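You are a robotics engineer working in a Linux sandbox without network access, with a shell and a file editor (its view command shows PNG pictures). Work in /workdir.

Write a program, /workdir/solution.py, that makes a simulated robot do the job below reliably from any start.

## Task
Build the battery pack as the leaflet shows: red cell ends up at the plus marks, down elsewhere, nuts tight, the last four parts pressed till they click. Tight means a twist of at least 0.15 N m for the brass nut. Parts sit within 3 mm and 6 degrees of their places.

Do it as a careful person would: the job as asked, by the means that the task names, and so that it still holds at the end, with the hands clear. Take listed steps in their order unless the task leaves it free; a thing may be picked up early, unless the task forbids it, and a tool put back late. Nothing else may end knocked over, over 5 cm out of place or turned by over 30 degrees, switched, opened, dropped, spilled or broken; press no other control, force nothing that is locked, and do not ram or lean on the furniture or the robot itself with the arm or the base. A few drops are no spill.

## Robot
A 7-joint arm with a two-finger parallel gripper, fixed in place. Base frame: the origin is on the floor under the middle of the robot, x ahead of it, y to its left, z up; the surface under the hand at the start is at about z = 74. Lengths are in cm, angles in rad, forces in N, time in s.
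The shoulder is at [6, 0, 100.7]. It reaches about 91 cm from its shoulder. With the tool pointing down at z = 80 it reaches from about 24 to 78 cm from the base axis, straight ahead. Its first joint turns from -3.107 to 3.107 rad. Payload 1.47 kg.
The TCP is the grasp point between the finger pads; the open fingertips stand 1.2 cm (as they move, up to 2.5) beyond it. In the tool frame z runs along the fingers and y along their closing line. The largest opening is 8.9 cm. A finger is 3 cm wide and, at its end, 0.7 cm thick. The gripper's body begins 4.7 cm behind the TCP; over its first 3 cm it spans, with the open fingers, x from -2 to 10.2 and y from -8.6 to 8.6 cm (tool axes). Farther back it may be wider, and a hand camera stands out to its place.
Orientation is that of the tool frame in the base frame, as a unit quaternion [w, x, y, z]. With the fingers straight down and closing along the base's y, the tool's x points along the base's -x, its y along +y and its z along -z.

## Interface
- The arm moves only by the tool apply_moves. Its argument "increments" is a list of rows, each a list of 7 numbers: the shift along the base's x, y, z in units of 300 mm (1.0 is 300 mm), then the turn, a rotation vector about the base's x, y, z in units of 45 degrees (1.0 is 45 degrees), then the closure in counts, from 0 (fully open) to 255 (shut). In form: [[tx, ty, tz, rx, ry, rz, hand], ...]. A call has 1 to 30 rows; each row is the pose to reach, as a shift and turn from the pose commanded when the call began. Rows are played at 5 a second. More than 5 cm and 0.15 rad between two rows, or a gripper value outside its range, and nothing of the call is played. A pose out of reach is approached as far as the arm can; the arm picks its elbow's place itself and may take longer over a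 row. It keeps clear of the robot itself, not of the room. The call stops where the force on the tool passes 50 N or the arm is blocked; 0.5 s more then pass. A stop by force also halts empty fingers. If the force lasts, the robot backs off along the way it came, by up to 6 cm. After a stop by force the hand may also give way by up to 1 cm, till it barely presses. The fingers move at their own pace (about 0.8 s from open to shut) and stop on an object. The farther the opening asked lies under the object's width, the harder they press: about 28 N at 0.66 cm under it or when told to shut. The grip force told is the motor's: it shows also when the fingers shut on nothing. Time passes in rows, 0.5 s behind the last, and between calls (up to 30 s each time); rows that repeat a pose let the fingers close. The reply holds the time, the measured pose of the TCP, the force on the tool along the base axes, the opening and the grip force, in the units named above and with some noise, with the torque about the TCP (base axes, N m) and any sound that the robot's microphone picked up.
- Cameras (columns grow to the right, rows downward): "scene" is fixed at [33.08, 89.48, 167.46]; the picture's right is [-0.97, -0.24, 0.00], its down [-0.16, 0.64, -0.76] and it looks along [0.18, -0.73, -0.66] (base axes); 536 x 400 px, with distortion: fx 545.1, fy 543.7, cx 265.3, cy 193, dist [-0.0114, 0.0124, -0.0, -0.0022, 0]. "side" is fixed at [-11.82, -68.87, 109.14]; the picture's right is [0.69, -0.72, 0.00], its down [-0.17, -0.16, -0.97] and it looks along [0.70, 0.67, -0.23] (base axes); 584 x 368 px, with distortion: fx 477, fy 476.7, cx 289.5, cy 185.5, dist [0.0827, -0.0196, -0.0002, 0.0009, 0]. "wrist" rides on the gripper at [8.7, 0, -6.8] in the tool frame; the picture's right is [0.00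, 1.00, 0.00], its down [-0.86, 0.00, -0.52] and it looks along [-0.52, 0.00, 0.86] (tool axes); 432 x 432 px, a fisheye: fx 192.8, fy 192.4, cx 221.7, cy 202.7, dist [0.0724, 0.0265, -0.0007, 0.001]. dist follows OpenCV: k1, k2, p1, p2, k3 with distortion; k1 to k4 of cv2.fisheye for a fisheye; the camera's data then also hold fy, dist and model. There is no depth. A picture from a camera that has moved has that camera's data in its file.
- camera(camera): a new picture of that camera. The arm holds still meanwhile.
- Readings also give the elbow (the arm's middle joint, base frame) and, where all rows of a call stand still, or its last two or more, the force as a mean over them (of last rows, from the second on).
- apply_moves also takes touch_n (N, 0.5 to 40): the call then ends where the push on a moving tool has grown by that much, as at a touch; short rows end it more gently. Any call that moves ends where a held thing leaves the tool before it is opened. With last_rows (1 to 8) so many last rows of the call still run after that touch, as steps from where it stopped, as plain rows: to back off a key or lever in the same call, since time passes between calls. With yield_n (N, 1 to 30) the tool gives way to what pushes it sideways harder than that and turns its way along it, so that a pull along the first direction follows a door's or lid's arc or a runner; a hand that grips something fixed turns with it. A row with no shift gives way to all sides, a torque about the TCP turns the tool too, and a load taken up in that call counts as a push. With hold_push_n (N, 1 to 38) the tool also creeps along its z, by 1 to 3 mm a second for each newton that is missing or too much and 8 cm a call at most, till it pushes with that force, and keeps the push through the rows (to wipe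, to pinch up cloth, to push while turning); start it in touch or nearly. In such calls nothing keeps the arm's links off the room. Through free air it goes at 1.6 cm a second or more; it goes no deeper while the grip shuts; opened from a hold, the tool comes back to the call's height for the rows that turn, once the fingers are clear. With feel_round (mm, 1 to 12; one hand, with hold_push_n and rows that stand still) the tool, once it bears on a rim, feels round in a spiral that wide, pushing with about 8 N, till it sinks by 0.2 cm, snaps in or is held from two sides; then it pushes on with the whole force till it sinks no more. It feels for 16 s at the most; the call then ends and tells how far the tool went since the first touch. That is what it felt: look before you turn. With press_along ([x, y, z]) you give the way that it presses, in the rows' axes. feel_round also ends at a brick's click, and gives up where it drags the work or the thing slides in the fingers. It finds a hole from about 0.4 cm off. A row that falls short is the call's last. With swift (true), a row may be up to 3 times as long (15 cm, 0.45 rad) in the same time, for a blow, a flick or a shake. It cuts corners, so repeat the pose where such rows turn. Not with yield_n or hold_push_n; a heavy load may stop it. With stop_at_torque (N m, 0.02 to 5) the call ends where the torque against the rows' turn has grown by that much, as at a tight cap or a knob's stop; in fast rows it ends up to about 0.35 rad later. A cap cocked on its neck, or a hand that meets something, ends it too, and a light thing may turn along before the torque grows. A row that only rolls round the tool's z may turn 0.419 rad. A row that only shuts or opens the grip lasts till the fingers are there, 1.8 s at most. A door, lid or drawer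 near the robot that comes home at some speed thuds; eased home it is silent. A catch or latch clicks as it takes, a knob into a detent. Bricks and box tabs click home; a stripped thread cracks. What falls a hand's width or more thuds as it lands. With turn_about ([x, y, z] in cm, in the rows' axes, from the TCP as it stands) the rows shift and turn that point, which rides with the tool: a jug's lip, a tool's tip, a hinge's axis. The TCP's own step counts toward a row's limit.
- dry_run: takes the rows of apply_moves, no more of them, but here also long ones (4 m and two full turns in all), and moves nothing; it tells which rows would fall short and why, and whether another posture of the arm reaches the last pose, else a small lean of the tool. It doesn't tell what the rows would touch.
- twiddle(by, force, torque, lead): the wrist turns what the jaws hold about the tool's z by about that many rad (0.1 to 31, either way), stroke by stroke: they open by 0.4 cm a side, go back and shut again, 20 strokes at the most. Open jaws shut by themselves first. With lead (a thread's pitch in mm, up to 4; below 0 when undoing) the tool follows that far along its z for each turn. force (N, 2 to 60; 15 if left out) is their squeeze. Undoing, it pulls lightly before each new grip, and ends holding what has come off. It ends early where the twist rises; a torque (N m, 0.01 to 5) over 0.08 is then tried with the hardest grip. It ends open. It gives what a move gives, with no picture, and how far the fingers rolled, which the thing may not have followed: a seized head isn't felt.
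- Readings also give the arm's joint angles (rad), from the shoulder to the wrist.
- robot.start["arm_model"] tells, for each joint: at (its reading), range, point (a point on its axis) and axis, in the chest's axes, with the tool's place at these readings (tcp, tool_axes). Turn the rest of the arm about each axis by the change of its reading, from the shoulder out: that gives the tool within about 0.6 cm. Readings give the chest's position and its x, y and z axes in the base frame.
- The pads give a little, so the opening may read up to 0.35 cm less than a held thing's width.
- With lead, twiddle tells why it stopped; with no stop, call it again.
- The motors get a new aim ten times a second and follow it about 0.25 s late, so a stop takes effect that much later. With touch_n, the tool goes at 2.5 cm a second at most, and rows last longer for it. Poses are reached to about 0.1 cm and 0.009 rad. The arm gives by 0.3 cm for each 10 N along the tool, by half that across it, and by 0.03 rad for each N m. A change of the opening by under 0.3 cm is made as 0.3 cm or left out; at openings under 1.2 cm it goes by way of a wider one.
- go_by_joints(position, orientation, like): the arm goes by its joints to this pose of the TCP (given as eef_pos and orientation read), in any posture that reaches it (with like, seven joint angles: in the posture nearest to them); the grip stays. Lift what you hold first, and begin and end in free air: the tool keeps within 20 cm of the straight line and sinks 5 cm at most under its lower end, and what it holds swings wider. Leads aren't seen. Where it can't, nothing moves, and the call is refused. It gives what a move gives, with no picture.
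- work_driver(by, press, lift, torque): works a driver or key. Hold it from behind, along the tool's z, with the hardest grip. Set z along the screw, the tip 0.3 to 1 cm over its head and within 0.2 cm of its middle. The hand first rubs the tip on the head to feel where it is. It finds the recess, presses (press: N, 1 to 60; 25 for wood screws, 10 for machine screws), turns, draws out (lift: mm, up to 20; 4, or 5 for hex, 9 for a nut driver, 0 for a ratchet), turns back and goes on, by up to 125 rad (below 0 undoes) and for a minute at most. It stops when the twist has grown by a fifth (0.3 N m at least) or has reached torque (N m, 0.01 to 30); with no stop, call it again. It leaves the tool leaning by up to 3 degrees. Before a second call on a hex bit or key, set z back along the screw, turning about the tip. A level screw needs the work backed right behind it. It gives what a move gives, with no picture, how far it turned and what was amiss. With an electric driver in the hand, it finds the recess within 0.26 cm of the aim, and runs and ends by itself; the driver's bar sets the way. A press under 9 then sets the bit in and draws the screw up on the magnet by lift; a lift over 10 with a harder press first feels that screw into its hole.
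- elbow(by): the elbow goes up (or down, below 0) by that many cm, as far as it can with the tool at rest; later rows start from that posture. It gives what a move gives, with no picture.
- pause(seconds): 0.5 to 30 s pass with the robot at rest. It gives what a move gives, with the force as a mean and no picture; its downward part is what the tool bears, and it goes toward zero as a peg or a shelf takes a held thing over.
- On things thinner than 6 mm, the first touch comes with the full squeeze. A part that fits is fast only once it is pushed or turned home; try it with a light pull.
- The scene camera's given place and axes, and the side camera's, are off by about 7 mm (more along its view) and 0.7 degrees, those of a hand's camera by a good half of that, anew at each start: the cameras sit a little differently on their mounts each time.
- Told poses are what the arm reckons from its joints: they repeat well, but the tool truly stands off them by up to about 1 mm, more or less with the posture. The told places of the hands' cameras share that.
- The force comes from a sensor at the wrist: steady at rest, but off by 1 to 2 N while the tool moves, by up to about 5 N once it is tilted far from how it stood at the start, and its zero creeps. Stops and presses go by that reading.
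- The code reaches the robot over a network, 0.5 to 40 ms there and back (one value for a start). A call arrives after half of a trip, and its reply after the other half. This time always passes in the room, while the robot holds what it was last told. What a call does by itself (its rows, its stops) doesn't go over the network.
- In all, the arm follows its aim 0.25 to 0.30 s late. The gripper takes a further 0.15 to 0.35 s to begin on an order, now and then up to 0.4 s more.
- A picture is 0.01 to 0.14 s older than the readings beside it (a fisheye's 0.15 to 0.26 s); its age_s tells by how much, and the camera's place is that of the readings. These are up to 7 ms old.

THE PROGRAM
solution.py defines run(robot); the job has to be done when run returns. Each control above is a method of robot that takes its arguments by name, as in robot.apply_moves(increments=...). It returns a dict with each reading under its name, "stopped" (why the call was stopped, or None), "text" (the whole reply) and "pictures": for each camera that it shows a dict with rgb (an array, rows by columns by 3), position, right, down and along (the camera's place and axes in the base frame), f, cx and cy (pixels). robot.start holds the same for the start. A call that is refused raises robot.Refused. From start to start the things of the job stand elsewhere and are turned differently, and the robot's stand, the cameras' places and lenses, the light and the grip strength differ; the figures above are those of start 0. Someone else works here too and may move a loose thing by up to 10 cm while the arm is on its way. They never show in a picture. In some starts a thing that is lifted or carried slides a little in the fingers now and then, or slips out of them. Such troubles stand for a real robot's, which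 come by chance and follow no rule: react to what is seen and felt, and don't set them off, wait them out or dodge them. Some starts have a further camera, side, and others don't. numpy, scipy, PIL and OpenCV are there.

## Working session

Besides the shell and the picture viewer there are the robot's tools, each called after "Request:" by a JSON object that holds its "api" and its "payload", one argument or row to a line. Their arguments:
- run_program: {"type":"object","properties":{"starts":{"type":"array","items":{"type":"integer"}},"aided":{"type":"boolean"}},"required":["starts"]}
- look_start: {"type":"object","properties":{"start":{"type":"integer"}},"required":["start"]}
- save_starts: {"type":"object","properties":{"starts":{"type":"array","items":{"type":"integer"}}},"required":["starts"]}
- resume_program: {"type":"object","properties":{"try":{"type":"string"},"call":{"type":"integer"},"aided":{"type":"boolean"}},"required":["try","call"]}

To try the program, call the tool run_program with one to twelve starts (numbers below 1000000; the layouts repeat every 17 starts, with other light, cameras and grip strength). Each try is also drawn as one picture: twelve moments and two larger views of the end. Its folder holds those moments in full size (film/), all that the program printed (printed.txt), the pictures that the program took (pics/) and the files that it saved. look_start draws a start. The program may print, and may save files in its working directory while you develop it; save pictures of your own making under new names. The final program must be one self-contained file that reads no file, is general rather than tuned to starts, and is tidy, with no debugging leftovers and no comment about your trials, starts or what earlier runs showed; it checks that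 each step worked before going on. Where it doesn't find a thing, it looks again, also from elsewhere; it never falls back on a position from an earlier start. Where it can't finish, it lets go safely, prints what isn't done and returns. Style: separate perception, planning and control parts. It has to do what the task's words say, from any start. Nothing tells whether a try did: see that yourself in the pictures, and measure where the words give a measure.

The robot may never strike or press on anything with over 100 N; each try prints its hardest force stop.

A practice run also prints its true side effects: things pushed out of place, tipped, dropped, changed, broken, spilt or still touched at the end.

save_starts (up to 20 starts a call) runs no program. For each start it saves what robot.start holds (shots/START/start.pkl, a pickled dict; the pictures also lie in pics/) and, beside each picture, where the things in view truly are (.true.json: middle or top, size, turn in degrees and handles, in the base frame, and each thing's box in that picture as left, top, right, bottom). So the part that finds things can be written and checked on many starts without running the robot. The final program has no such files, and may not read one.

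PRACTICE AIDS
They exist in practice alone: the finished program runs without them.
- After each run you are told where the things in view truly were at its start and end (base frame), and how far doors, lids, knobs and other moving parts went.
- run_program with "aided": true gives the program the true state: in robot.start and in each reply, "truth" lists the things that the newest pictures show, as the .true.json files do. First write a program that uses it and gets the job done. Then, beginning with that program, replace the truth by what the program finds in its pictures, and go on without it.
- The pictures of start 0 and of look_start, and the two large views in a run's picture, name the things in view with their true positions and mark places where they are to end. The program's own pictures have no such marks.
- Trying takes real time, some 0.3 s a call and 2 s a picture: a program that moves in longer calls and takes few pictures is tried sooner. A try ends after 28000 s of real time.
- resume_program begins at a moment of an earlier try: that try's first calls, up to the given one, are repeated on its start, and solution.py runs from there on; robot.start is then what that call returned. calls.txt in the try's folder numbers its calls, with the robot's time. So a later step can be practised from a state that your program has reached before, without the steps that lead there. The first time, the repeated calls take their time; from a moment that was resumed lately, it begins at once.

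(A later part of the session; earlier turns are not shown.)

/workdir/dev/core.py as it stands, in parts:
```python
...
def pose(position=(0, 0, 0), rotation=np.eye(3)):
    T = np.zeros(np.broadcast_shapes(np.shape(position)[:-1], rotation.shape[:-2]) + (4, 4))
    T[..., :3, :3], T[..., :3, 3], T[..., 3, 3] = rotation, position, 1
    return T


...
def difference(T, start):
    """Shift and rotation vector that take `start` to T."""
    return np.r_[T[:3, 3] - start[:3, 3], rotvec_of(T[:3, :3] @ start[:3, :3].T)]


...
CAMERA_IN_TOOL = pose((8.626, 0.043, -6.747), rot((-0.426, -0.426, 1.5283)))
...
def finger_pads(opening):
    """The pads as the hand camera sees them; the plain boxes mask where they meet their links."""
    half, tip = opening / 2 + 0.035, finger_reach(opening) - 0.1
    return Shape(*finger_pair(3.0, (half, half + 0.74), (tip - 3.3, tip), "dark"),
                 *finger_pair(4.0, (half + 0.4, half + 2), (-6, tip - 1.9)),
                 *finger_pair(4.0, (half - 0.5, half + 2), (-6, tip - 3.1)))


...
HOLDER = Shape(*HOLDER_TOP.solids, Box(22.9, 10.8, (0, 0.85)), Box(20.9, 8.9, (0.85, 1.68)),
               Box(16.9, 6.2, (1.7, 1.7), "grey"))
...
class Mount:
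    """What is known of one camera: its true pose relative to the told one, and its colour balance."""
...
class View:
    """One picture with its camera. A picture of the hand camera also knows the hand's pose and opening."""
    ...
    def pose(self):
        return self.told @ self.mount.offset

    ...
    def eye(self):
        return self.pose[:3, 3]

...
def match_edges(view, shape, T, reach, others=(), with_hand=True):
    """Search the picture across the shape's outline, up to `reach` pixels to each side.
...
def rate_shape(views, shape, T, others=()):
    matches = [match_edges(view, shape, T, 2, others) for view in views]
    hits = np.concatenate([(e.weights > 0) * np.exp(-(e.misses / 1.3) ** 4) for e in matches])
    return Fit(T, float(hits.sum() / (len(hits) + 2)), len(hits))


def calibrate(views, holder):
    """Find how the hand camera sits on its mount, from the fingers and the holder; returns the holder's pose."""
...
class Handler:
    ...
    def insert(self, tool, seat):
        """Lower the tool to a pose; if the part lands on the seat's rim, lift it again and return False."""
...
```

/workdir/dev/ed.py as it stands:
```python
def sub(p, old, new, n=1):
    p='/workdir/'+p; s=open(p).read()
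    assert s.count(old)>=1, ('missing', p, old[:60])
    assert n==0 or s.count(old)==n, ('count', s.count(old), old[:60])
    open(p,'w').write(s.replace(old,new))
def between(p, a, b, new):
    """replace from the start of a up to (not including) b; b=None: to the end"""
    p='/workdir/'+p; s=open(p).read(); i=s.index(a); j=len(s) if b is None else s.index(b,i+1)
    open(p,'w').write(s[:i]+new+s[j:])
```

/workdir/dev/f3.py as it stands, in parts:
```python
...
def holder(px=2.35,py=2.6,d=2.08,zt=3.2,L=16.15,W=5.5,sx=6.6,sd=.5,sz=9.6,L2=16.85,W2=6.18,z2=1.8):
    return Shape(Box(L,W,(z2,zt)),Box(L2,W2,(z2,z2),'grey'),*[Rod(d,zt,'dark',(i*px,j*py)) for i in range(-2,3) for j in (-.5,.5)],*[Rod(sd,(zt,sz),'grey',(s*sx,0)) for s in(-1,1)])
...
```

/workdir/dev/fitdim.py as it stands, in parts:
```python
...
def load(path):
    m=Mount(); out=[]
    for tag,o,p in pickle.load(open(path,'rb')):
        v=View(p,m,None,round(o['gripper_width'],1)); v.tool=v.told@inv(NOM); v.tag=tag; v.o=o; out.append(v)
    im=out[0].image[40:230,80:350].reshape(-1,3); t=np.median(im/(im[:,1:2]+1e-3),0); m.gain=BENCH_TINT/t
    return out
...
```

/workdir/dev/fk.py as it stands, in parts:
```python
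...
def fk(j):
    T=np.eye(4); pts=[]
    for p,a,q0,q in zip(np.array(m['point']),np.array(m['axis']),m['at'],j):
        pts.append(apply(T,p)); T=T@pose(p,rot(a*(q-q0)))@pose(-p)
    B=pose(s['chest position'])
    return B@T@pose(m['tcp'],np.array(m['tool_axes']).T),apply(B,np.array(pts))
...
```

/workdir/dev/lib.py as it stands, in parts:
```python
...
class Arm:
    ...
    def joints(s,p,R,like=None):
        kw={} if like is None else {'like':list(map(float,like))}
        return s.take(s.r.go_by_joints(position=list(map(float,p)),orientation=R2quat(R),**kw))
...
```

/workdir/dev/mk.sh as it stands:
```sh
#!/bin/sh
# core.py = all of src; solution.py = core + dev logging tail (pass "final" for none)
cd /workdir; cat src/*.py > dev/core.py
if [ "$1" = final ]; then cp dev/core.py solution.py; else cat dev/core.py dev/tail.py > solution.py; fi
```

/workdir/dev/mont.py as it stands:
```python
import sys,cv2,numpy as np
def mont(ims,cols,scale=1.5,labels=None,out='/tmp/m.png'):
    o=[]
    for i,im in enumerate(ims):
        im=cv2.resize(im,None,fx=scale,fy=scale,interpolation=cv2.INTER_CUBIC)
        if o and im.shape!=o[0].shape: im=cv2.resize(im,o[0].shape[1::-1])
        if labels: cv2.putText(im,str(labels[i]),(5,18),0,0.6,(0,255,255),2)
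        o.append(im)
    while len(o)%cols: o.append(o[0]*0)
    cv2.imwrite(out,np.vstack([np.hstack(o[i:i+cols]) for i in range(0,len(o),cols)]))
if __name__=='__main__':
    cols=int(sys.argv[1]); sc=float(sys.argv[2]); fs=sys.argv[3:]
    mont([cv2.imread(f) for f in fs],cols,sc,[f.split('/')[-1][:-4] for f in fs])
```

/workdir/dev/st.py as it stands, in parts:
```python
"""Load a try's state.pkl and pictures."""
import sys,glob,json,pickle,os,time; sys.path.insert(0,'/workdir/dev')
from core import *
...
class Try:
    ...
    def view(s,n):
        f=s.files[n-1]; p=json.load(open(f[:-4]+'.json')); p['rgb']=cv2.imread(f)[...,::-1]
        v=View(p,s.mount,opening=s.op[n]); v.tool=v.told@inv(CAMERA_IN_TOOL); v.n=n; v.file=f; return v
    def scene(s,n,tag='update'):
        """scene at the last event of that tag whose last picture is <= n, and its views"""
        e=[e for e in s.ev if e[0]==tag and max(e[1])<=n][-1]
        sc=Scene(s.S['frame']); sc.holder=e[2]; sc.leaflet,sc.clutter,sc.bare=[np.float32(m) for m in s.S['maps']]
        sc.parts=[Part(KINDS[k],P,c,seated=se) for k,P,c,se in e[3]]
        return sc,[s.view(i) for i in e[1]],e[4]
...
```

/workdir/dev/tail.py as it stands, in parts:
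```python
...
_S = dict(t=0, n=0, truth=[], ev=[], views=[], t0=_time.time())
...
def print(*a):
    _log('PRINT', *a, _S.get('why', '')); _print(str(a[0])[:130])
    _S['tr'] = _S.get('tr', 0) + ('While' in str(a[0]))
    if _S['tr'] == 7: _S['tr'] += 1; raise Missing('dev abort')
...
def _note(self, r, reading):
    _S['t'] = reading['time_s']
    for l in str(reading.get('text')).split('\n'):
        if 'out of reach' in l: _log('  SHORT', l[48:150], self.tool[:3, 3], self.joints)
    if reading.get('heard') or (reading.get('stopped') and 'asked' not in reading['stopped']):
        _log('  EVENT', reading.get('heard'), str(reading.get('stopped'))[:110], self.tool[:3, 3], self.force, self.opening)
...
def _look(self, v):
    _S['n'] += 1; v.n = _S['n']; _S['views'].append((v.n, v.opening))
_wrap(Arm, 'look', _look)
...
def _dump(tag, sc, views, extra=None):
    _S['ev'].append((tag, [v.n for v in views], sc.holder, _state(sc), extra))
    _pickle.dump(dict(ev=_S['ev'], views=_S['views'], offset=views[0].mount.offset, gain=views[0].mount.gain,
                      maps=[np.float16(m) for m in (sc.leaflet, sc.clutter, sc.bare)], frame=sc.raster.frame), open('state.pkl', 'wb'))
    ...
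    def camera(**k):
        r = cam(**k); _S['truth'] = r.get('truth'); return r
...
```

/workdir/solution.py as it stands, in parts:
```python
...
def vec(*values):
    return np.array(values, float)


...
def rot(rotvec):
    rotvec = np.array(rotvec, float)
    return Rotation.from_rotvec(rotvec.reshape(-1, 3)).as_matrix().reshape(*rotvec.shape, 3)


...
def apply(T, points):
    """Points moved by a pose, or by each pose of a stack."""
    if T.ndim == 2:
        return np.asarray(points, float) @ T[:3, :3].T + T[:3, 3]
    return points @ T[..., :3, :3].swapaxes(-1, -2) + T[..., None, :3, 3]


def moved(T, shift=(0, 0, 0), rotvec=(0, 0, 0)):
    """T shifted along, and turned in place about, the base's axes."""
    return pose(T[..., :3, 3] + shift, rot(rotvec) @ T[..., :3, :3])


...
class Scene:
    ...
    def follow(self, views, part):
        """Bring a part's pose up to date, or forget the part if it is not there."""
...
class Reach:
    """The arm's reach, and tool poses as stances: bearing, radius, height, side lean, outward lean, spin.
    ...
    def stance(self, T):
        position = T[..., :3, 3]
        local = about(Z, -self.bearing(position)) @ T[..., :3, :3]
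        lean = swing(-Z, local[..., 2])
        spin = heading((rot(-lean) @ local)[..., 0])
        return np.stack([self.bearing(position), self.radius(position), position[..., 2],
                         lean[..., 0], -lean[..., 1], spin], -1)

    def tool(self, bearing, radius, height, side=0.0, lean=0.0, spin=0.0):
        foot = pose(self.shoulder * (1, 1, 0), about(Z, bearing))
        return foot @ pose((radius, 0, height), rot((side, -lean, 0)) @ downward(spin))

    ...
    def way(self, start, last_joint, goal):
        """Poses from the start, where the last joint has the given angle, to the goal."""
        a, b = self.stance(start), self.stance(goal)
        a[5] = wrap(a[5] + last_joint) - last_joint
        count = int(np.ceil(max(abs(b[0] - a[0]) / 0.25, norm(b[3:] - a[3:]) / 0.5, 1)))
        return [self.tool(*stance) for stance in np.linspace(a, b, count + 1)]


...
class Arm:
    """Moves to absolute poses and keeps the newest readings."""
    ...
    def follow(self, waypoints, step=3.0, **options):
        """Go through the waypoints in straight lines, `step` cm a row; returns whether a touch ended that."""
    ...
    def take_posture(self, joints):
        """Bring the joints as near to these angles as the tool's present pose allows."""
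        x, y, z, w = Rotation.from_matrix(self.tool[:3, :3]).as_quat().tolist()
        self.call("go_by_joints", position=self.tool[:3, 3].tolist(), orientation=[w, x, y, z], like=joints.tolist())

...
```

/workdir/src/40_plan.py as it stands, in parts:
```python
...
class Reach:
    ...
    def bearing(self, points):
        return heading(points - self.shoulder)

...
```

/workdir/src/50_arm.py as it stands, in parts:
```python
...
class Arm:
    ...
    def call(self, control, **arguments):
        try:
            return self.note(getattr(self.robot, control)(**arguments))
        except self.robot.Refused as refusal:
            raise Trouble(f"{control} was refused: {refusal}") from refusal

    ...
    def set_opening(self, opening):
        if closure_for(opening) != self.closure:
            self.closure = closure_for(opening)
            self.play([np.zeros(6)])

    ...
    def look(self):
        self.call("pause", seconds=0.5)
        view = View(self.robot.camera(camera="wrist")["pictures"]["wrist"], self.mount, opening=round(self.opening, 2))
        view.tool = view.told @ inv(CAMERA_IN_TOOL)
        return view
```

View /tmp/m.png

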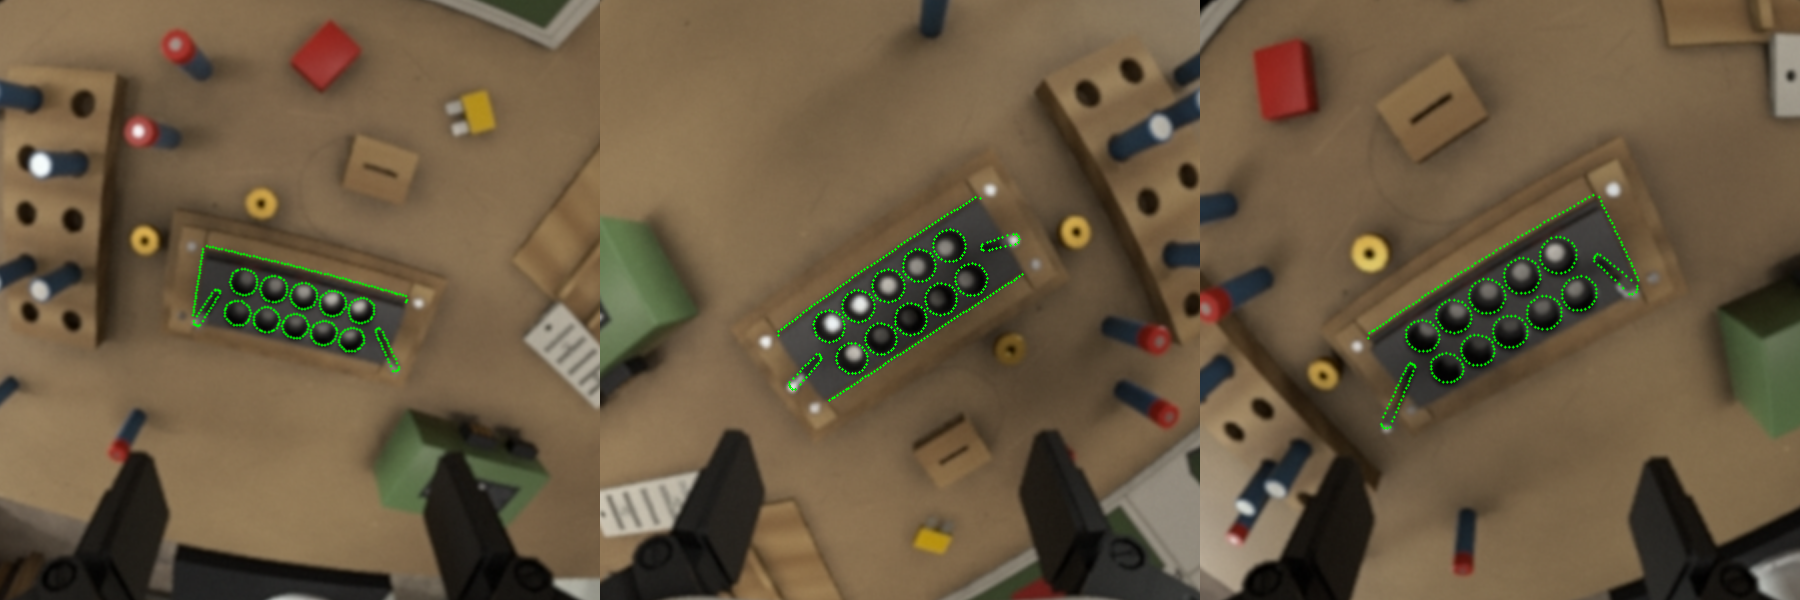

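```bash
cd /workdir && for s in 126 134 86; do python -c "
import json;print(json.load(open('runs/040_start$s/pics/000_wrist.json')))"; head -3 runs/040_start$s/calls.txt | cut -c1-200; done; cat > /tmp/c.py <<'E'
import sys; sys.path.insert(0,'/workdir/dev')
from st import *
for name in sys.argv[1:]:
    t=Try(name); sc,vs,_=t.scene(22,'update'); H=sc.holder.copy(); f0=vs[0].focal.copy()
    def rep(tag,H):
        print(tag,difference(t.mount.offset,np.eye(4))*[1,1,1,100,100,100],H[:3,3],'close %.2f all %.2f pads %.2f'%(rate_shape(vs[:5],HOLDER,H).score,rate_shape(vs,HOLDER,H).score,np.mean([np.mean((e.weights>0)*np.exp(-(e.misses/1.3)**4)) for e in [match_edges(v,finger_pads(v.opening),v.tool,2,with_hand=False) for v in vs]])))
    for k in (.97,.98,.99,1,1.01,1.02,1.03):
        for v in vs: v.focal=f0*k
        rep(k,calibrate(vs,H))
E
python /tmp/c.py 040_start134  040_start126
```

```text
{'position': [23.38, 37.48, 114.79], 'right': [-0.0017, 1.0, 0.001], 'down': [0.8557, 0.001, 0.5175], 'along': [0.5175, 0.0018, -0.8558], 'f': 192.8, 'cx': 221.7, 'cy': 202.7, 'fy': 192.4, 'dist': [0.0724, 0.0265, -0.0007, 0.001], 'model': 'fisheye', 'age_s': 0.232}
1 7.1 s apply_moves
2 8.8 s apply_moves
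3 9.8 s pause
{'position': [31.61, 35.25, 115.4], 'right': [0.0002, 1.0, 0.0005], 'down': [0.8553, -0.0005, 0.518], 'along': [0.518, 0.0002, -0.8553], 'f': 192.8, 'cx': 221.7, 'cy': 202.7, 'fy': 192.4, 'dist': [0.0724, 0.0265, -0.0007, 0.001], 'model': 'fisheye', 'age_s': 0.195}
1 7.1 s apply_moves
2 8.9 s apply_moves
3 9.9 s pause
{'position': [13.33, -39.43, 114.4], 'right': [0.0009, 1.0, 0.0007], 'down': [0.8558, -0.0011, 0.5173], 'along': [0.5173, 0.0001, -0.8558], 'f': 192.8, 'cx': 221.7, 'cy': 202.7, 'fy': 192.4, 'dist': [0.0724, 0.0265, -0.0007, 0.001], 'model': 'fisheye', 'age_s': 0.185}
1 4.8 s apply_moves
2 5.8 s pause
3 5.8 s camera
0.97 [-0.04  0.27 -0.57 -1.2   1.49 -0.2 ] [62.66  8.02 74.51] close 0.82 all 0.72 pads 0.95
0.98 [-0.03  0.29 -0.71 -0.95  1.4  -0.19] [62.65  8.03 74.29] close 0.86 all 0.77 pads 0.95
0.99 [-0.02  0.32 -0.86 -0.68  1.32 -0.18] [62.64  8.03 74.07] close 0.88 all 0.81 pads 0.95
1 [-0.02  0.35 -1.01 -0.41  1.27 -0.17] [62.63  8.04 73.83] close 0.88 all 0.83 pads 0.94
1.01 [-0.02  0.38 -1.15 -0.13  1.24 -0.18] [62.62  8.04 73.62] close 0.86 all 0.81 pads 0.94
1.02 [-0.02  0.41 -1.29  0.13  1.22 -0.2 ] [62.61  8.05 73.35] close 0.82 all 0.78 pads 0.93
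1.03 [-0.02  0.44 -1.43  0.39  1.23 -0.21] [62.61  8.05 73.08] close 0.75 all 0.72 pads 0.93
0.97 [ 0.03 -0.01 -0.58 -0.19  1.39 -0.2 ] [57.58 13.19 74.03] close 0.78 all 0.66 pads 0.95
0.98 [ 0.04  0.02 -0.73  0.09  1.35 -0.16] [57.57 13.19 73.82] close 0.79 all 0.70 pads 0.95
0.99 [ 0.05  0.04 -0.88  0.34  1.29 -0.09] [57.56 13.18 73.59] close 0.79 all 0.72 pads 0.95
1 [ 0.06  0.08 -1.02  0.61  1.22 -0.04] [57.56 13.18 73.36] close 0.75 all 0.71 pads 0.95
1.01 [ 0.06  0.12 -1.16  0.91  1.23 -0.02] [57.56 13.17 73.14] close 0.71 all 0.69 pads 0.95
1.02 [ 0.05  0.15 -1.3   1.15  1.27 -0.03] [57.56 13.17 72.88] close 0.67 all 0.65 pads 0.94
1.03 [ 0.05  0.18 -1.44  1.4   1.25 -0.04] [57.55 13.18 72.61] close 0.63 all 0.61 pads 0.94
```

Request:
{"api": "save_starts", "payload": {
  "starts": [126,134]
}}

```text
shots/126: start.pkl, pics/000_scene.true.json, pics/000_wrist.true.json, pics/000_side.true.json
shots/134: start.pkl, pics/000_scene.true.json, pics/000_wrist.true.json, pics/000_side.true.json
```

```bash
cd /workdir && cat > /tmp/d.py <<'E'
import sys; sys.path.insert(0,'/workdir/dev')
from st import *
for n in (126,134,7,0):
    s=pickle.load(open(f'shots/{n}/start.pkl','rb')); w,x,y,z=s['orientation']
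    T=pose(s['eef_pos'],Rotation.from_quat([x,y,z,w]).as_matrix()); v=View(s['pictures']['wrist'],Mount())
    print(n,difference(inv(T)@v.told,CAMERA_IN_TOOL),s['chest position'],s['chest axes'])
E
python /tmp/d.py; grep "hand d" runs/040_start126/log.txt | head -20;  grep "hand d" runs/040_start134/log.txt | head -20
```

```text
126 [-0.29  0.02  0.51 -0.   -0.    0.  ] [-0.01, 0.0, 100.69] [[1.0, 0.0004, 0.0], [-0.0004, 1.0, 0.0], [0.0, 0.0, 1.0]]
134 [-0.09 -0.04  0.13 -0.   -0.    0.  ] [0.0, -0.01, 100.72] [[1.0, 0.0, 0.0], [0.0, 1.0, 0.0], [0.0, 0.0, 1.0]]
7 [-0.03  0.01  0.02  0.    0.   -0.  ] [0.0, 0.01, 100.7] [[1.0, 0.0004, 0.0], [-0.0004, 1.0, 0.0], [0.0, 0.0, 1.0]]
0 [-0.01  0.   -0.01 -0.    0.    0.  ] [0.0, 0.01, 100.7] [[1.0, 0.0004, 0.0], [-0.0004, 1.0, 0.0], [0.0, 0.0, 1.0]]
 149 #26   hand d[ 0.02  0.    0.19 -0.    0.02  0.  ] t1 err[-0.17  0.34 -0.72] dt0 w 1.8
 211 #34   hand d[-0.02  0.   -0.16 -0.    0.02  0.  ] t179 err[-0.01 -0.21 -0.58] dt-0 w 1.84
 394 #58   hand d[-0.   -0.   -0.14  0.    0.02  0.  ] t1 err[ 0.02 -0.01 -0.15] dt0 w 1.8
 889 #121   hand d[ 0.06 -0.01  0.4  -0.   -0.   -0.01] t0 err[ 0.06 -0.15 -0.23] dt-1 w 4.91
 948 #129   hand d[-0.03  0.   -0.17 -0.    0.   -0.  ] t0 err[ 0.01 -0.02 -0.25] dt0 w 2.16
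1186 #145   hand d[-0.03 -0.   -0.16 -0.   -0.   -0.  ] t0 err[ 0.04 -0.04 -0.19] dt-1 w 2.19
1708 #175   hand d[-0.04 -0.    0.02 -0.    0.02 -0.  ] t1 err[ 0.   -0.13 -0.13] dt1 w 3.4
1776 #183   hand d[-0.04  0.   -0.17  0.   -0.01  0.  ] t1 err[ 0.01  0.06 -0.13] dt1 w 6.0
1881 #194   hand d[ 0.01 -0.   -0.17  0.    0.01 -0.  ] t0 w 4.08
```

```bash
cd /workdir && python - <<'E'
import sys; sys.path.insert(0,'dev')
from ed import *
sub('src/50_arm.py','''        view = View(self.robot.camera(camera="wrist")["pictures"]["wrist"], self.mount, opening=round(self.opening, 2))
        view.tool = view.told @ inv(CAMERA_IN_TOOL)
        return view
''','''        picture = self.robot.camera(camera="wrist")["pictures"]["wrist"]
        return View(picture, self.mount, self.tool, round(self.opening, 2))
''')
sub('dev/tail.py',"_S['views'].append((v.n, v.opening))","_S['views'].append((v.n, v.opening)); _S.setdefault('tools', {})[v.n] = v.tool")
sub('dev/tail.py',"dict(ev=_S['ev'], ","dict(ev=_S['ev'], tools=_S['tools'], joints=_S['joints'], ")
sub('dev/tail.py',"    _S['t'] = reading['time_s']\n","    _S['t'] = reading['time_s']; _S.setdefault('joints', []).append((_S['t'], self.joints, self.tool, self.force))\n")
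sub('dev/st.py',"v.tool=v.told@inv(CAMERA_IN_TOOL);","v.tool=s.S['tools'][n] if 'tools' in s.S else v.told@inv(CAMERA_IN_TOOL);")
E
sed -n 200,226p runs/040_start120/calls.txt | tr '\n' ';'; cat dev/fk.py; python -c "
import pickle;s=pickle.load(open('shots/1/start.pkl','rb'));print(s['arm_model'])"; cat dev/x.py | head -60
```

```text
200 396.6 s camera;201 400.6 s apply_moves;202 401.6 s pause;203 401.6 s camera;204 406.4 s apply_moves;205 407.4 s pause;206 407.4 s camera;207 417.2 s apply_moves;208 421.4 s apply_moves;209 422.4 s pause;210 422.4 s camera;211 425.0 s apply_moves;212 426.2 s apply_moves;213 431.8 s apply_moves;214 433.1 s apply_moves;215 436.9 s apply_moves;216 437.9 s pause;217 437.9 s camera;218 440.1 s apply_moves;219 440.9 s apply_moves;220 441.8 s apply_moves;221 444.5 s apply_moves;222 445.9 s apply_moves;223 447.1 s apply_moves;224 449.0 s apply_moves;225 450.6 s apply_moves;226 451.6 s apply_moves;import sys; sys.path.insert(0,'/workdir/dev')
from st import *
s=pickle.load(open('/workdir/shots/1/start.pkl','rb')); m=s['arm_model']; R=Reach(s)
def fk(j):
    T=np.eye(4); pts=[]
    for p,a,q0,q in zip(np.array(m['point']),np.array(m['axis']),m['at'],j):
        pts.append(apply(T,p)); T=T@pose(p,rot(a*(q-q0)))@pose(-p)
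    B=pose(s['chest position'])
    return B@T@pose(m['tcp'],np.array(m['tool_axes']).T),apply(B,np.array(pts))
if __name__=='__main__':
  for j in ([-3.06,-0.87,1.66,2.68,-0.37,-0.74,1.13],[-2.56,-0.35,1.37,2.69,0.34,-0.44,0.17],[-2.82,-0.76,1.26,2.62,-0.81,-0.56,1.33],[-3.06,-1.14,1.6,2.65,-0.56,-0.84,1.49]):
    T,p=fk(j); print(T[:3,3],R.spare(T),R.length-norm(p[5]-p[1]),p[3],p[5],R.flange(T))
{'at': [-1.26536, 0.02339, -0.01885, 1.81287, -0.00087, 1.30551, 1.85755], 'range': [[-3.05433, 3.05433], [-2.02458, 2.05949], [-3.05433, 3.05433], [-0.05236, 3.15905], [-3.05433, 3.05433], [-1.65806, 3.10669], [-3.05433, 3.05433]], 'point': [[6.0, 0.0, 0.0], [6.0, 0.0, 0.0], [6.21, -0.65, 29.29], [7.69, -5.69, 29.17], [17.6, -39.34, 27.66], [17.6, -39.34, 27.66], [19.74, -46.63, 17.96]], 'axis': [[0.0, 0.0, 1.0], [0.9537, 0.3006, 0.0], [0.007, -0.0223, 0.9997], [0.9592, 0.2826, -0.0004], [0.2726, -0.9256, -0.2624], [0.9592, 0.2828, -0.0012], [-0.0013, -0.0001, -1.0]], 'slides': [False, False, False, False, False, False, False], 'tcp': [19.72, -46.63, 2.98], 'tool_axes': [[-1.0, -0.0001, 0.0012], [-0.0001, 1.0, -0.0001], [-0.0013, -0.0001, -1.0]]}

import pickle,time
np.set_printoptions(precision=3,suppress=True,linewidth=200)
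STD={'stopped','text','time_s','eef_pos','orientation','contact_force','ft_torque','gripper_width','grasp_force','joint angles','elbow',"joints allow a turn about the tool's z of",'chest position','chest axes','truth','pictures'}
def say(a,tag):
    o=a.reading; print(tag,'t',o['time_s'],'p',o['eef_pos'],'F',o['contact_force'],'w',o['gripper_width'],'g',o['grasp_force'],(o['stopped'] or '')[:70],{k:v for k,v in o.items() if k not in STD and not k.startswith(('stopped in','hardest','stops so'))} or '')
def quat(R):
    x,y,z,w=Rotation.from_matrix(R).as_quat(); return [float(v) for v in (w,x,y,z)]
def truth(a,name):
    return [t for t in a.robot.camera(camera='scene')['truth'] if name in t['name']]
def yawof(T): return heading(T[:3,0])
def goto(a,T,h=96):
    y0,y1=yawof(a.tool),yawof(T); up=a.tool.copy(); up[2,3]=max(h,up[2,3]); ov=T.copy(); ov[2,3]=max(h,T[2,3])
    mid=[pose((up[:3,3]+ov[:3,3])/2,downward((y0+y1)/2))] if abs(y0-y1)>2.5 else []
    s=a.follow([up,*mid,ov,T])
    if s: print('STOP',s)
def settle(a,T,n=3,show=False):
    for i in range(n):
        e=difference(T,a.tool)
        if show: print('  err',e)
        if np.linalg.norm(e[:3])<.025 and np.linalg.norm(e[3:])<.003: break
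        a.play([T])
def setup(robot,H):
    a=Arm(robot); a.follow([moved(a.tool,Z*(108-a.tool[2,3]))])
    a.note(robot.go_by_joints(position=[50,0,108],orientation=quat(downward(0)),like=[0,0,0,1.5,0,1.5,0]))
    V=[]
    for yaw,tilt,z in [(2.4,.3,91),(.8,.3,98),(-.8,0,90),(-2.4,.3,90)]:
        R=downward(yaw)@rot(Y*tilt); look=R@vec(-.35,0,.93); off=R@vec(8.6,0,-6.75); C=H[:3,3]+Z*3
        goto(a,pose(C-look*(z+off[2]-C[2])/-look[2]-off,R),90); V.append(a.look())
    H=calibrate(V,H); print('holder',H[:3,3],np.degrees(yawof(H)),'mount',difference(a.mount.offset,np.eye(4)).round(5).tolist())
    return a,H
def resume16(robot,closure=0):
    a=Arm(robot); a.closure=closure; m=vec(0.34285,-0.10218,0.20387,0.00563,0.00264,-0.00114); a.mount.offset=pose(m[:3],rot(m[3:]))
    return a,pose([62.627,-6.958,73.955],rot(Z*np.radians(-89.76)))
LOG=[]
def snap(a,tag):
    r=a.robot.camera(camera='wrist'); p=r['pictures']['wrist']; LOG.append((tag,{**{k:v for k,v in a.reading.items() if k!='pictures'},'truth':r.get('truth')},p)); pickle.dump(LOG,open('log.pkl','wb'))
    v=View(p,a.mount,opening=round(a.opening,2)); v.tool=v.told@inv(CAMERA_IN_TOOL); return v
def tr(a,name):
    print('  truth',[(t['centre'],t['yaw'],t['tilt'],t['foot_top_z']) for t in truth(a,name)])
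def unwind(a):
    j=a.reading['joint angles'][6]
    a.follow([moved(a.tool,rotvec=Z*j/2),moved(a.tool,rotvec=Z*j)])
def push(a,H,inh,forces=(3,10,20,30,38),way=-Z):
    for f in forces:
        a.follow([moved(a.tool,way*3)],.1,touch_n=f); say(a,'push %d'%f); print('   at',apply(inv(H),(a.tool@inh)[:3,3]),a.reading['ft_torque'])
        if 'heard' in a.reading: break
```

```bash
cd /workdir && sh dev/mk.sh final && cat >> solution.py <<'E'

def run(robot):
    np.set_printoptions(precision=2,suppress=True,linewidth=200)
    a=Arm(robot); a.closure=255; R=Reach(robot.start) if 'arm_model' in robot.start else None
    if R is None:
        R=Reach.__new__(Reach); R.shoulder=vec(6,0,100.7)
    def say(t): print(t,R.stance(a.tool),a.joints)
    say('start')
    a.follow([moved(a.tool,Z*12)]); say('up')
    g=R.tool(-1.4,50,102,spin=0)
    for T in R.way(a.tool,a.joints[6],g)[1:]:
        a.follow([T],4); say('way')
    try:
        a.take_posture(vec(-1.4,.2,0,1.7,0,1.3,0)); say('post')
    except Trouble as e: print(e)
E
```

```text
(no output)
```

Request:
{"api": "resume_program", "payload": {
  "try": "040_start120",
  "call": 212,
  "aided": true
}}

```text
start 120: the program ran to its end; ended at 433 s after 6 calls; force stops 0; side effects: pack cell is still touched; picture: runs/042_start120/film.png
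truly, at the start (base frame, cm): battery cell middle [38.4, -31.9, 77.2], turned -127.0 degrees; battery cell middle [32.3, -51.7, 77.8], turned 0.0 degrees; battery cell middle [32.3, -56.1, 77.8], turned 0.0 degrees; battery cell middle [36.7, -51.7, 77.8], turned 0.0 degrees; battery cell middle [48.6, -55.3, 77.2], turned -51.0 degrees; battery cell middle [31.7, -69.6, 77.2], turned -123.0 degrees; battery cell middle [36.7, -64.9, 77.8], turned 0.0 degrees; battery cell middle [25.3, -42.4, 77.2], turned 1.0 degrees; battery cell middle [32.3, -60.5, 77.8], turned 0.0 degrees; battery cell middle [45.1, -62.4, 77.2], turned -141.0 degrees; contact plate middle [-13.9, -43.4, 74.8], turned 119.0 degrees; brass nut middle [24.3, -67.1, 74.7], turned -69.0 degrees; brass nut middle [25.6, -58.0, 74.7], turned -32.0 degrees; circuit board middle [-2.7, -69.5, 75.2], turned 169.0 degrees; pack case middle [7.2, -39.3, 77.0], turned 1.0 degrees; blade fuse middle [26.9, -36.3, 74.4], turned -61.0 degrees
truly, at the end (base frame, cm): battery cell middle [38.4, -31.9, 77.2], turned -127.0 degrees; battery cell middle [15.3, -53.9, 78.5], turned 55.0 degrees; battery cell middle [14.3, -48.8, 99.6], turned 113.0 degrees; battery cell middle [36.7, -51.6, 77.8], turned 0.0 degrees; battery cell middle [48.6, -55.3, 77.2], turned -51.0 degrees; battery cell middle [31.7, -69.6, 77.2], turned -123.0 degrees; battery cell middle [36.7, -64.8, 77.8], turned 0.0 degrees; battery cell middle [17.7, -53.9, 78.5], turned -84.0 degrees; battery cell middle [32.3, -60.4, 77.8], turned 0.0 degrees; battery cell middle [45.1, -62.4, 77.2], turned -141.0 degrees; contact plate middle [-13.9, -43.4, 74.8], turned 119.0 degrees; brass nut middle [24.3, -67.1, 74.7], turned -69.0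 degrees; brass nut middle [25.6, -58.1, 74.7], turned -35.0 degrees; circuit board middle [-2.7, -69.5, 75.2], turned 169.0 degrees; pack case middle [7.2, -39.3, 77.0], turned 1.0 degrees; blade fuse middle [26.9, -36.3, 74.4], turned -61.0 degrees
start [-0.45 51.75 76.65  0.06  1.05  0.05] [-1.49  1.36  1.06  2.5   0.13 -1.23 -1.21]
up [-0.44 51.68 88.65  0.05  1.05  0.05] [-1.63  1.05  1.42  2.62  0.53 -1.1  -1.22]
way [-0.68 51.25 92.05  0.04  0.78  0.04] [-1.95  0.72  1.66  2.41  1.29 -0.75 -1.55]
way [-0.92 50.86 95.3   0.03  0.52  0.03] [-2.    0.81  1.64  1.97  1.88 -1.01 -2.17]
way [-1.16 50.41 98.59  0.01  0.26  0.  ] [-1.97  0.92  1.57  1.53  2.06 -1.39 -2.41]
way [ -1.4   50.11 102.12  -0.     0.01   0.  ] [-1.77  0.85  1.01  0.91  2.44 -1.66 -2.79]
go_by_joints was refused: it found no way there; nothing moved
```

```bash
cd /workdir && python - <<'E'
import sys; sys.path.insert(0,'dev')
from ed import *
between('src/50_arm.py','    def take_posture(','    def set_opening(','''    def take_posture(self, T, joints):
        """Go by the joints to a pose, in the posture that is nearest to these angles."""
        x, y, z, w = Rotation.from_matrix(T[:3, :3]).as_quat().tolist()
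        self.call("go_by_joints", position=T[:3, 3].tolist(), orientation=[w, x, y, z], like=joints.tolist())

''')
E
sh dev/mk.sh final && cat >> solution.py <<'E'

def run(robot):
    np.set_printoptions(precision=2,suppress=True,linewidth=200)
    a=Arm(robot); a.closure=255
    R=Reach.__new__(Reach); R.shoulder=vec(6,0,100.7)
    f=open('log.txt','w')
    def say(t): print(t,R.stance(a.tool),a.joints,a.opening,file=f,flush=True)
    def home():
        b,r,h,_,_,spin=R.stance(a.tool); spin=np.clip(spin,-2,2)
        try: a.follow([moved(a.tool,Z*(102-h))])
        except Trouble as e: say(e)
        say('up')
        for r,h in ((50,104),(45,110),(55,115)):
            try:
                a.take_posture(R.tool(b,r,h,spin=spin),vec(b,.2,0,1.7,0,1.3,-spin)); return say('post')
            except Trouble as e: say(str(e)[:60])
    home()
    for b,r,side,lean,spin in ((-.45,52,.3,1.0,0),(-.45,58,-.4,.95,.3),(-.45,60,0.1,1.03,0),(-1.4,53,0.1,.9,0),(-1.4,53,-0.15,.92,1.5),(-.45,52,0,1.05,0)):
        try:
            a.follow(R.way(a.tool,a.joints[6],R.tool(b,r,92,side,lean,spin)),4)
            if b>-1: a.follow([moved(a.tool,-Z*8)])
        except Trouble as e: say(e)
        say('LEAN'); home()
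E
```

```text
(no output)
```

Request:
{"api": "resume_program", "payload": {
  "try": "040_start120",
  "call": 212,
  "aided": true
}}

```text
start 120: the program ran to its end; ended at 486 s after 30 calls; force stops 0; side effects: pack cell is still touched; picture: runs/043_start120/film.png
truly, at the start (base frame, cm): battery cell middle [38.4, -31.9, 77.2], turned -127.0 degrees; battery cell middle [32.3, -51.7, 77.8], turned 0.0 degrees; battery cell middle [32.3, -56.1, 77.8], turned 0.0 degrees; battery cell middle [36.7, -51.7, 77.8], turned 0.0 degrees; battery cell middle [48.6, -55.3, 77.2], turned -51.0 degrees; battery cell middle [31.7, -69.6, 77.2], turned -123.0 degrees; battery cell middle [36.7, -64.9, 77.8], turned 0.0 degrees; battery cell middle [25.3, -42.4, 77.2], turned 1.0 degrees; battery cell middle [32.3, -60.5, 77.8], turned 0.0 degrees; battery cell middle [45.1, -62.4, 77.2], turned -141.0 degrees; contact plate middle [-13.9, -43.4, 74.8], turned 119.0 degrees; brass nut middle [24.3, -67.1, 74.7], turned -69.0 degrees; brass nut middle [25.6, -58.0, 74.7], turned -32.0 degrees; circuit board middle [-2.7, -69.5, 75.2], turned 169.0 degrees; pack case middle [7.2, -39.3, 77.0], turned 1.0 degrees; blade fuse middle [26.9, -36.3, 74.4], turned -61.0 degrees
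truly, at the end (base frame, cm): battery cell middle [38.4, -31.9, 77.2], turned -127.0 degrees; battery cell middle [15.3, -53.9, 78.5], turned 55.0 degrees; battery cell middle [54.6, -23.5, 100.0], turned -126.0 degrees; battery cell middle [36.7, -51.6, 77.8], turned 0.0 degrees; battery cell middle [48.6, -55.3, 77.2], turned -51.0 degrees; battery cell middle [31.7, -69.6, 77.2], turned -123.0 degrees; battery cell middle [36.7, -64.8, 77.8], turned 0.0 degrees; battery cell middle [17.7, -53.9, 78.5], turned -84.0 degrees; battery cell middle [32.3, -60.4, 77.8], turned 0.0 degrees; battery cell middle [45.1, -62.4, 77.2], turned -141.0 degrees; contact plate middle [-13.9, -43.4, 74.8], turned 119.0 degrees; brass nut middle [24.3, -67.1, 74.7], turned -69.0 degrees; brass nut middle [25.6, -58.1, 74.7], turned -35.0 degrees; circuit board middle [-2.7, -69.5, 75.2], turned 169.0 degrees; pack case middle [7.2, -39.3, 77.0], turned 1.0 degrees; blade fuse middle [26.9, -36.3, 74.4], turned -61.0 degrees
```

```bash
cd /workdir && cat $(ls -d runs/04*_start120 | tail -1)/log.txt; cat $(ls -d runs/04*_start120 | tail -1)/calls.txt | tail -32 | tr '\n' ';'
```

```text
up [ -0.44  51.69 102.01   0.06   1.05   0.05] [-1.93  0.76  1.94  2.5   1.1  -0.83 -1.43] 1.81
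go_by_joints was refused: it found no way there; nothing mov [ -0.44  51.69 102.01   0.06   1.05   0.05] [-1.93  0.76  1.94  2.5   1.1  -0.83 -1.43] 1.81
go_by_joints was refused: it found no way there; nothing mov [ -0.44  51.69 102.01   0.06   1.05   0.05] [-1.93  0.76  1.94  2.5   1.1  -0.83 -1.43] 1.81
post [ -0.45  55.02 114.95  -0.    -0.     0.05] [-0.45  0.35  0.01  1.05 -0.01  1.74 -0.05] 1.81
LEAN [-0.45 51.97 84.11  0.3   1.   -0.01] [-0.24  0.19 -0.29  2.44  2.52  0.61 -2.46] 1.81
up [ -0.45  51.94 101.9    0.3    1.    -0.01] [-0.08 -0.23 -0.32  2.39  1.9   0.17 -1.78] 1.81
post [ -0.45  50.   103.91  -0.    -0.    -0.01] [-0.28  0.07 -0.18  1.75  0.01  1.32 -0.  ] 1.81
LEAN [-0.45 58.04 84.08 -0.4   0.95  0.29] [-0.33  0.34 -0.04  2.2  -2.28  0.54  1.94] 1.81
up [ -0.45  57.91 102.05  -0.39   0.95   0.3 ] [-0.33 -0.03 -0.09  2.22 -1.65  0.36  1.19] 1.81
post [ -0.45  49.91 104.03   0.     0.     0.29] [-0.34  0.07 -0.11  1.75  0.01  1.32 -0.3 ] 1.81
LEAN [-0.45 60.08 83.97  0.11  1.03  0.  ] [-1.22  0.8   0.86  2.35  0.19 -0.83 -0.62] 1.81
up [ -0.45  60.11 102.06   0.1    1.03   0.  ] [-1.7   0.22  1.32  2.37  0.24 -0.33 -0.33] 1.81
post [ -0.45  50.   103.99   0.     0.     0.01] [-0.46  0.07  0.01  1.75  0.    1.32 -0.01] 1.81
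LEAN [-1.4  52.97 92.    0.1   0.9   0.  ] [ 0.44 -0.36 -1.72  2.6   0.46 -0.49 -0.59] 1.81
up [ -1.4   52.94 102.08   0.1    0.9   -0.  ] [-0.89 -0.22 -0.4   2.51  0.7  -0.1  -0.65] 1.81
post [ -1.4   49.99 104.     0.    -0.    -0.  ] [-1.49  0.07  0.09  1.74 -0.01  1.33  0.01] 1.81
LEAN [-1.4  53.02 92.04 -0.14  0.92  1.51] [-1.69  0.04  0.24  2.29 -2.47  0.15  0.87] 1.81
up [ -1.4   53.   101.82  -0.14   0.92   1.51] [-1.92 -0.18  0.36  2.39 -1.43 -0.04 -0.18] 1.81
go_by_joints was refused: it found no way there; nothing mov [ -1.4   53.   101.82  -0.14   0.92   1.51] [-1.92 -0.18  0.36  2.39 -1.43 -0.04 -0.18] 1.81
go_by_joints was refused: it found no way there; nothing mov [ -1.4   53.   101.82  -0.14   0.92   1.51] [-1.92 -0.18  0.36  2.39 -1.43 -0.04 -0.18] 1.81
go_by_joints was refused: it found no way there; nothing mov [ -1.4   53.   101.82  -0.14   0.92   1.51] [-1.92 -0.18  0.36  2.39 -1.43 -0.04 -0.18] 1.81
LEAN [-0.45 52.04 84.13 -0.    1.05 -0.  ] [ 1.45 -0.48 -1.97  2.45 -2.91  0.57  2.51] 1.81
up [ -0.45  52.04 101.98  -0.     1.05   0.  ] [ 0.4  -0.29 -0.94  2.33 -2.35  0.08  2.11] 1.81
go_by_joints was refused: it found no way there; nothing mov [ -0.45  52.04 101.98  -0.     1.05   0.  ] [ 0.4  -0.29 -0.94  2.33 -2.35  0.08  2.11] 1.81
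go_by_joints was refused: it found no way there; nothing mov [ -0.45  52.04 101.98  -0.     1.05   0.  ] [ 0.4  -0.29 -0.94  2.33 -2.35  0.08  2.11] 1.81
go_by_joints was refused: it found no way there; nothing mov [ -0.45  52.04 101.98  -0.     1.05   0.  ] [ 0.4  -0.29 -0.94  2.33 -2.35  0.08  2.11] 1.81
203 401.6 s camera;204 406.4 s apply_moves;205 407.4 s pause;206 407.4 s camera;207 417.2 s apply_moves;208 421.4 s apply_moves;209 422.4 s pause;210 422.4 s camera;211 425.0 s apply_moves;212 426.2 s apply_moves;213 428.5 s apply_moves;214 433.3 s go_by_joints;215 436.3 s apply_moves;216 438.2 s apply_moves;217 440.8 s apply_moves;218 443.9 s go_by_joints;219 447.2 s apply_moves;220 448.4 s apply_moves;221 450.2 s apply_moves;222 452.9 s go_by_joints;223 456.6 s apply_moves;224 457.8 s apply_moves;225 459.7 s apply_moves;226 462.5 s go_by_joints;227 466.5 s apply_moves;228 467.8 s apply_moves;229 470.3 s go_by_joints;230 474.4 s apply_moves;231 476.6 s apply_moves;232 481.7 s apply_moves;233 483.0 s apply_moves;234 485.6 s apply_moves;
```

```bash
cd /workdir && cat > /tmp/e.py <<'E'
import sys; sys.path.insert(0,'/workdir/dev')
from fk import *
def chk(tag,a,b):
    P=np.array([fk(j)[0][:3,3] for j in np.linspace(a,b,21)]); L=np.linspace(P[0],P[-1],21)
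    print(tag,'sink %.1f dev %.1f'%(min(P[0,2],P[-1,2])-P[:,2].min(), norm(P[:,None]-L,axis=-1).min(1).max()),P[-1])
lo=lambda b,s:[b,.07,0,1.75,0,1.32,-s]; hi=lambda b,s:[b,.35,0,1.05,0,1.74,-s]
a=[-1.93,0.76,1.94,2.5,1.1,-0.83,-1.43]
chk('ref',a,lo(-.45,0)); chk('ok',a,hi(-.45,0))
chk('ok',[-0.08,-0.23,-0.32,2.39,1.9,0.17,-1.78],lo(-.45,0))
chk('ok',[-0.33,-0.03,-0.09,2.22,-1.65,0.36,1.19],lo(-.45,.3))
chk('ok',[-1.7,0.22,1.32,2.37,0.24,-0.33,-0.33],lo(-.45,0))
a=[-1.92,-0.18,0.36,2.39,-1.43,-0.04,-0.18]; chk('ref',a,lo(-1.4,1.5)); chk('ref',a,hi(-1.4,1.5))
a=[0.4,-0.29,-0.94,2.33,-2.35,0.08,2.11]; chk('ref',a,lo(-.45,0)); chk('ref',a,hi(-.45,0))
E
python /tmp/e.py
```

```text
ref sink 10.6 dev 18.7 [ 51.04 -21.76 103.94]
ok sink 1.6 dev 19.7 [ 55.57 -23.95 115.19]
ok sink 0.0 dev 12.6 [ 51.04 -21.76 103.94]
ok sink 0.0 dev 9.5 [ 51.04 -21.76 103.94]
ok sink 4.4 dev 5.3 [ 51.04 -21.76 103.94]
ref sink 0.0 dev 11.5 [ 14.5  -49.3  103.94]
ref sink 0.0 dev 15.2 [ 15.35 -54.25 115.19]
ref sink 0.0 dev 16.7 [ 51.04 -21.76 103.94]
ref sink 0.0 dev 19.1 [ 55.57 -23.95 115.19]
```

```bash
cd /workdir && python - <<'E'
import sys; sys.path.insert(0,'dev')
from ed import *
between('src/40_plan.py','        model = start["arm_model"]','    def bearing(','''        self.model = model = {name: np.array(values) for name, values in start["arm_model"].items()}
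        self.chest = pose(start["chest position"], np.array(start["chest axes"]).T)
        shoulder, elbow, wrist = model["point"][[1, 3, 5]]
        self.shoulder = apply(self.chest, shoulder)
        self.length = norm(elbow - shoulder) + norm(wrist - elbow)
        offset = model["tool_axes"] @ (wrist - model["tcp"])
        self.wrist_back, self.wrist_aside = -offset[2], norm(offset[:2])

    def pose_at(self, joints):
        """The tool's pose at these joint angles."""
        T, model = self.chest, self.model
        for point, axis, angle in zip(model["point"], model["axis"], joints - model["at"]):
            T = T @ pose(point, rot(axis * angle)) @ pose(-point)
        return T @ pose(model["tcp"], model["tool_axes"].T)

''')
E
sh dev/mk.sh final && python - <<'E'
import pickle
s=pickle.load(open('shots/1/start.pkl','rb'))
open('solution.py','a').write('\nS0='+repr({k:s[k] for k in('arm_model','chest position','chest axes')})+'''
def run(robot):
    np.set_printoptions(precision=2,suppress=True,linewidth=200)
    a=Arm(robot); a.closure=255; R=Reach(S0)
    f=open('log.txt','w'); rnd=np.random.default_rng(1)
    def say(*t): print(*t,file=f,flush=True)
    def home():
        b,r,h,_,_,spin=R.stance(a.tool); spin=np.clip(spin,-2,2); plain=vec(b,.07,0,1.75,0,1.32,-spin); ev=''
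        try: a.follow([moved(a.tool,Z*(96-h))])
        except Trouble as e: ev+='U'
        j0=a.joints
        for n in range(12):
            if abs(a.joints[4])<1 and a.joints[5]>.5: break
            change=plain-a.joints; change*=min(1,.7/np.abs(change).max())
            way=[R.pose_at(a.joints+change*k/6) for k in range(1,7)]
            try: a.follow([moved(T,Z*max(0,96-T[2,3])) for T in way],4); ev+='.'
            except Trouble as e: ev+='S'
        j1=a.joints; G=R.tool(b,50,104,spin=spin)
        try: a.follow(R.way(a.tool,a.joints[6],G),4)
        except Trouble as e: ev+='W'
        try: a.take_posture(G,plain)
        except Trouble as e: ev+='R'
        say(ev,j0,j1,np.abs(a.joints-plain).max().round(1))
    home()
    for i in range(26):
        b,r,side,lean,spin=rnd.choice([-.45,-1.4]),rnd.uniform(51,60),rnd.normal()*.15,rnd.uniform(.85,1.05),rnd.normal()*.6
        try:
            a.follow(R.way(a.tool,a.joints[6],R.tool(b,r,92,side,lean,spin)),4)
            a.follow([moved(a.tool,-Z*(12 if b>-1 else 4))])
            if i%2: a.follow(R.way(moved(a.tool,Z*8),a.joints[6],R.tool(-1.85-b,50,94)),4)
        except Trouble as e: say('  in',str(e)[:30],a.joints)
        home()
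''')
E
```

```text
(no output)
```

Request:
{"api": "resume_program", "payload": {
  "try": "040_start120",
  "call": 212,
  "aided": true
}}

```text
start 120: the program ran to its end; ended at 808 s after 183 calls; force stops 0; side effects: pack cell on the floor; picture: runs/044_start120/film.png
truly, at the start (base frame, cm): battery cell middle [38.4, -31.9, 77.2], turned -127.0 degrees; battery cell middle [32.3, -51.7, 77.8], turned 0.0 degrees; battery cell middle [32.3, -56.1, 77.8], turned 0.0 degrees; battery cell middle [36.7, -51.7, 77.8], turned 0.0 degrees; battery cell middle [48.6, -55.3, 77.2], turned -51.0 degrees; battery cell middle [31.7, -69.6, 77.2], turned -123.0 degrees; battery cell middle [36.7, -64.9, 77.8], turned 0.0 degrees; battery cell middle [25.3, -42.4, 77.2], turned 1.0 degrees; battery cell middle [32.3, -60.5, 77.8], turned 0.0 degrees; battery cell middle [45.1, -62.4, 77.2], turned -141.0 degrees; contact plate middle [-13.9, -43.4, 74.8], turned 119.0 degrees; brass nut middle [24.3, -67.1, 74.7], turned -69.0 degrees; brass nut middle [25.6, -58.0, 74.7], turned -32.0 degrees; circuit board middle [-2.7, -69.5, 75.2], turned 169.0 degrees; pack case middle [7.2, -39.3, 77.0], turned 1.0 degrees; blade fuse middle [26.9, -36.3, 74.4], turned -61.0 degrees
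truly, at the end (base frame, cm): battery cell middle [38.4, -31.9, 77.2], turned -127.0 degrees; battery cell middle [15.3, -53.9, 78.5], turned 55.0 degrees; battery cell middle [28.9, 16.4, 0.9], turned 168.0 degrees; battery cell middle [36.7, -51.6, 77.8], turned 0.0 degrees; battery cell middle [48.6, -55.3, 77.2], turned -51.0 degrees; battery cell middle [31.7, -69.6, 77.2], turned -123.0 degrees; battery cell middle [36.7, -64.8, 77.8], turned 0.0 degrees; battery cell middle [17.7, -53.9, 78.5], turned -84.0 degrees; battery cell middle [32.3, -60.4, 77.8], turned 0.0 degrees; battery cell middle [45.1, -62.4, 77.2], turned -141.0 degrees; contact plate middle [-13.9, -43.4, 74.8], turned 119.0 degrees; brass nut middle [24.3, -67.1, 74.7], turned -69.0 degrees; brass nut middle [25.6, -58.1, 74.7], turned -35.0 degrees; circuit board middle [-2.7, -69.5, 75.2], turned 169.0 degrees; pack case middle [7.2, -39.3, 77.0], turned 1.0 degrees; blade fuse middle [26.9, -36.3, 74.4], turned -61.0 degrees
```

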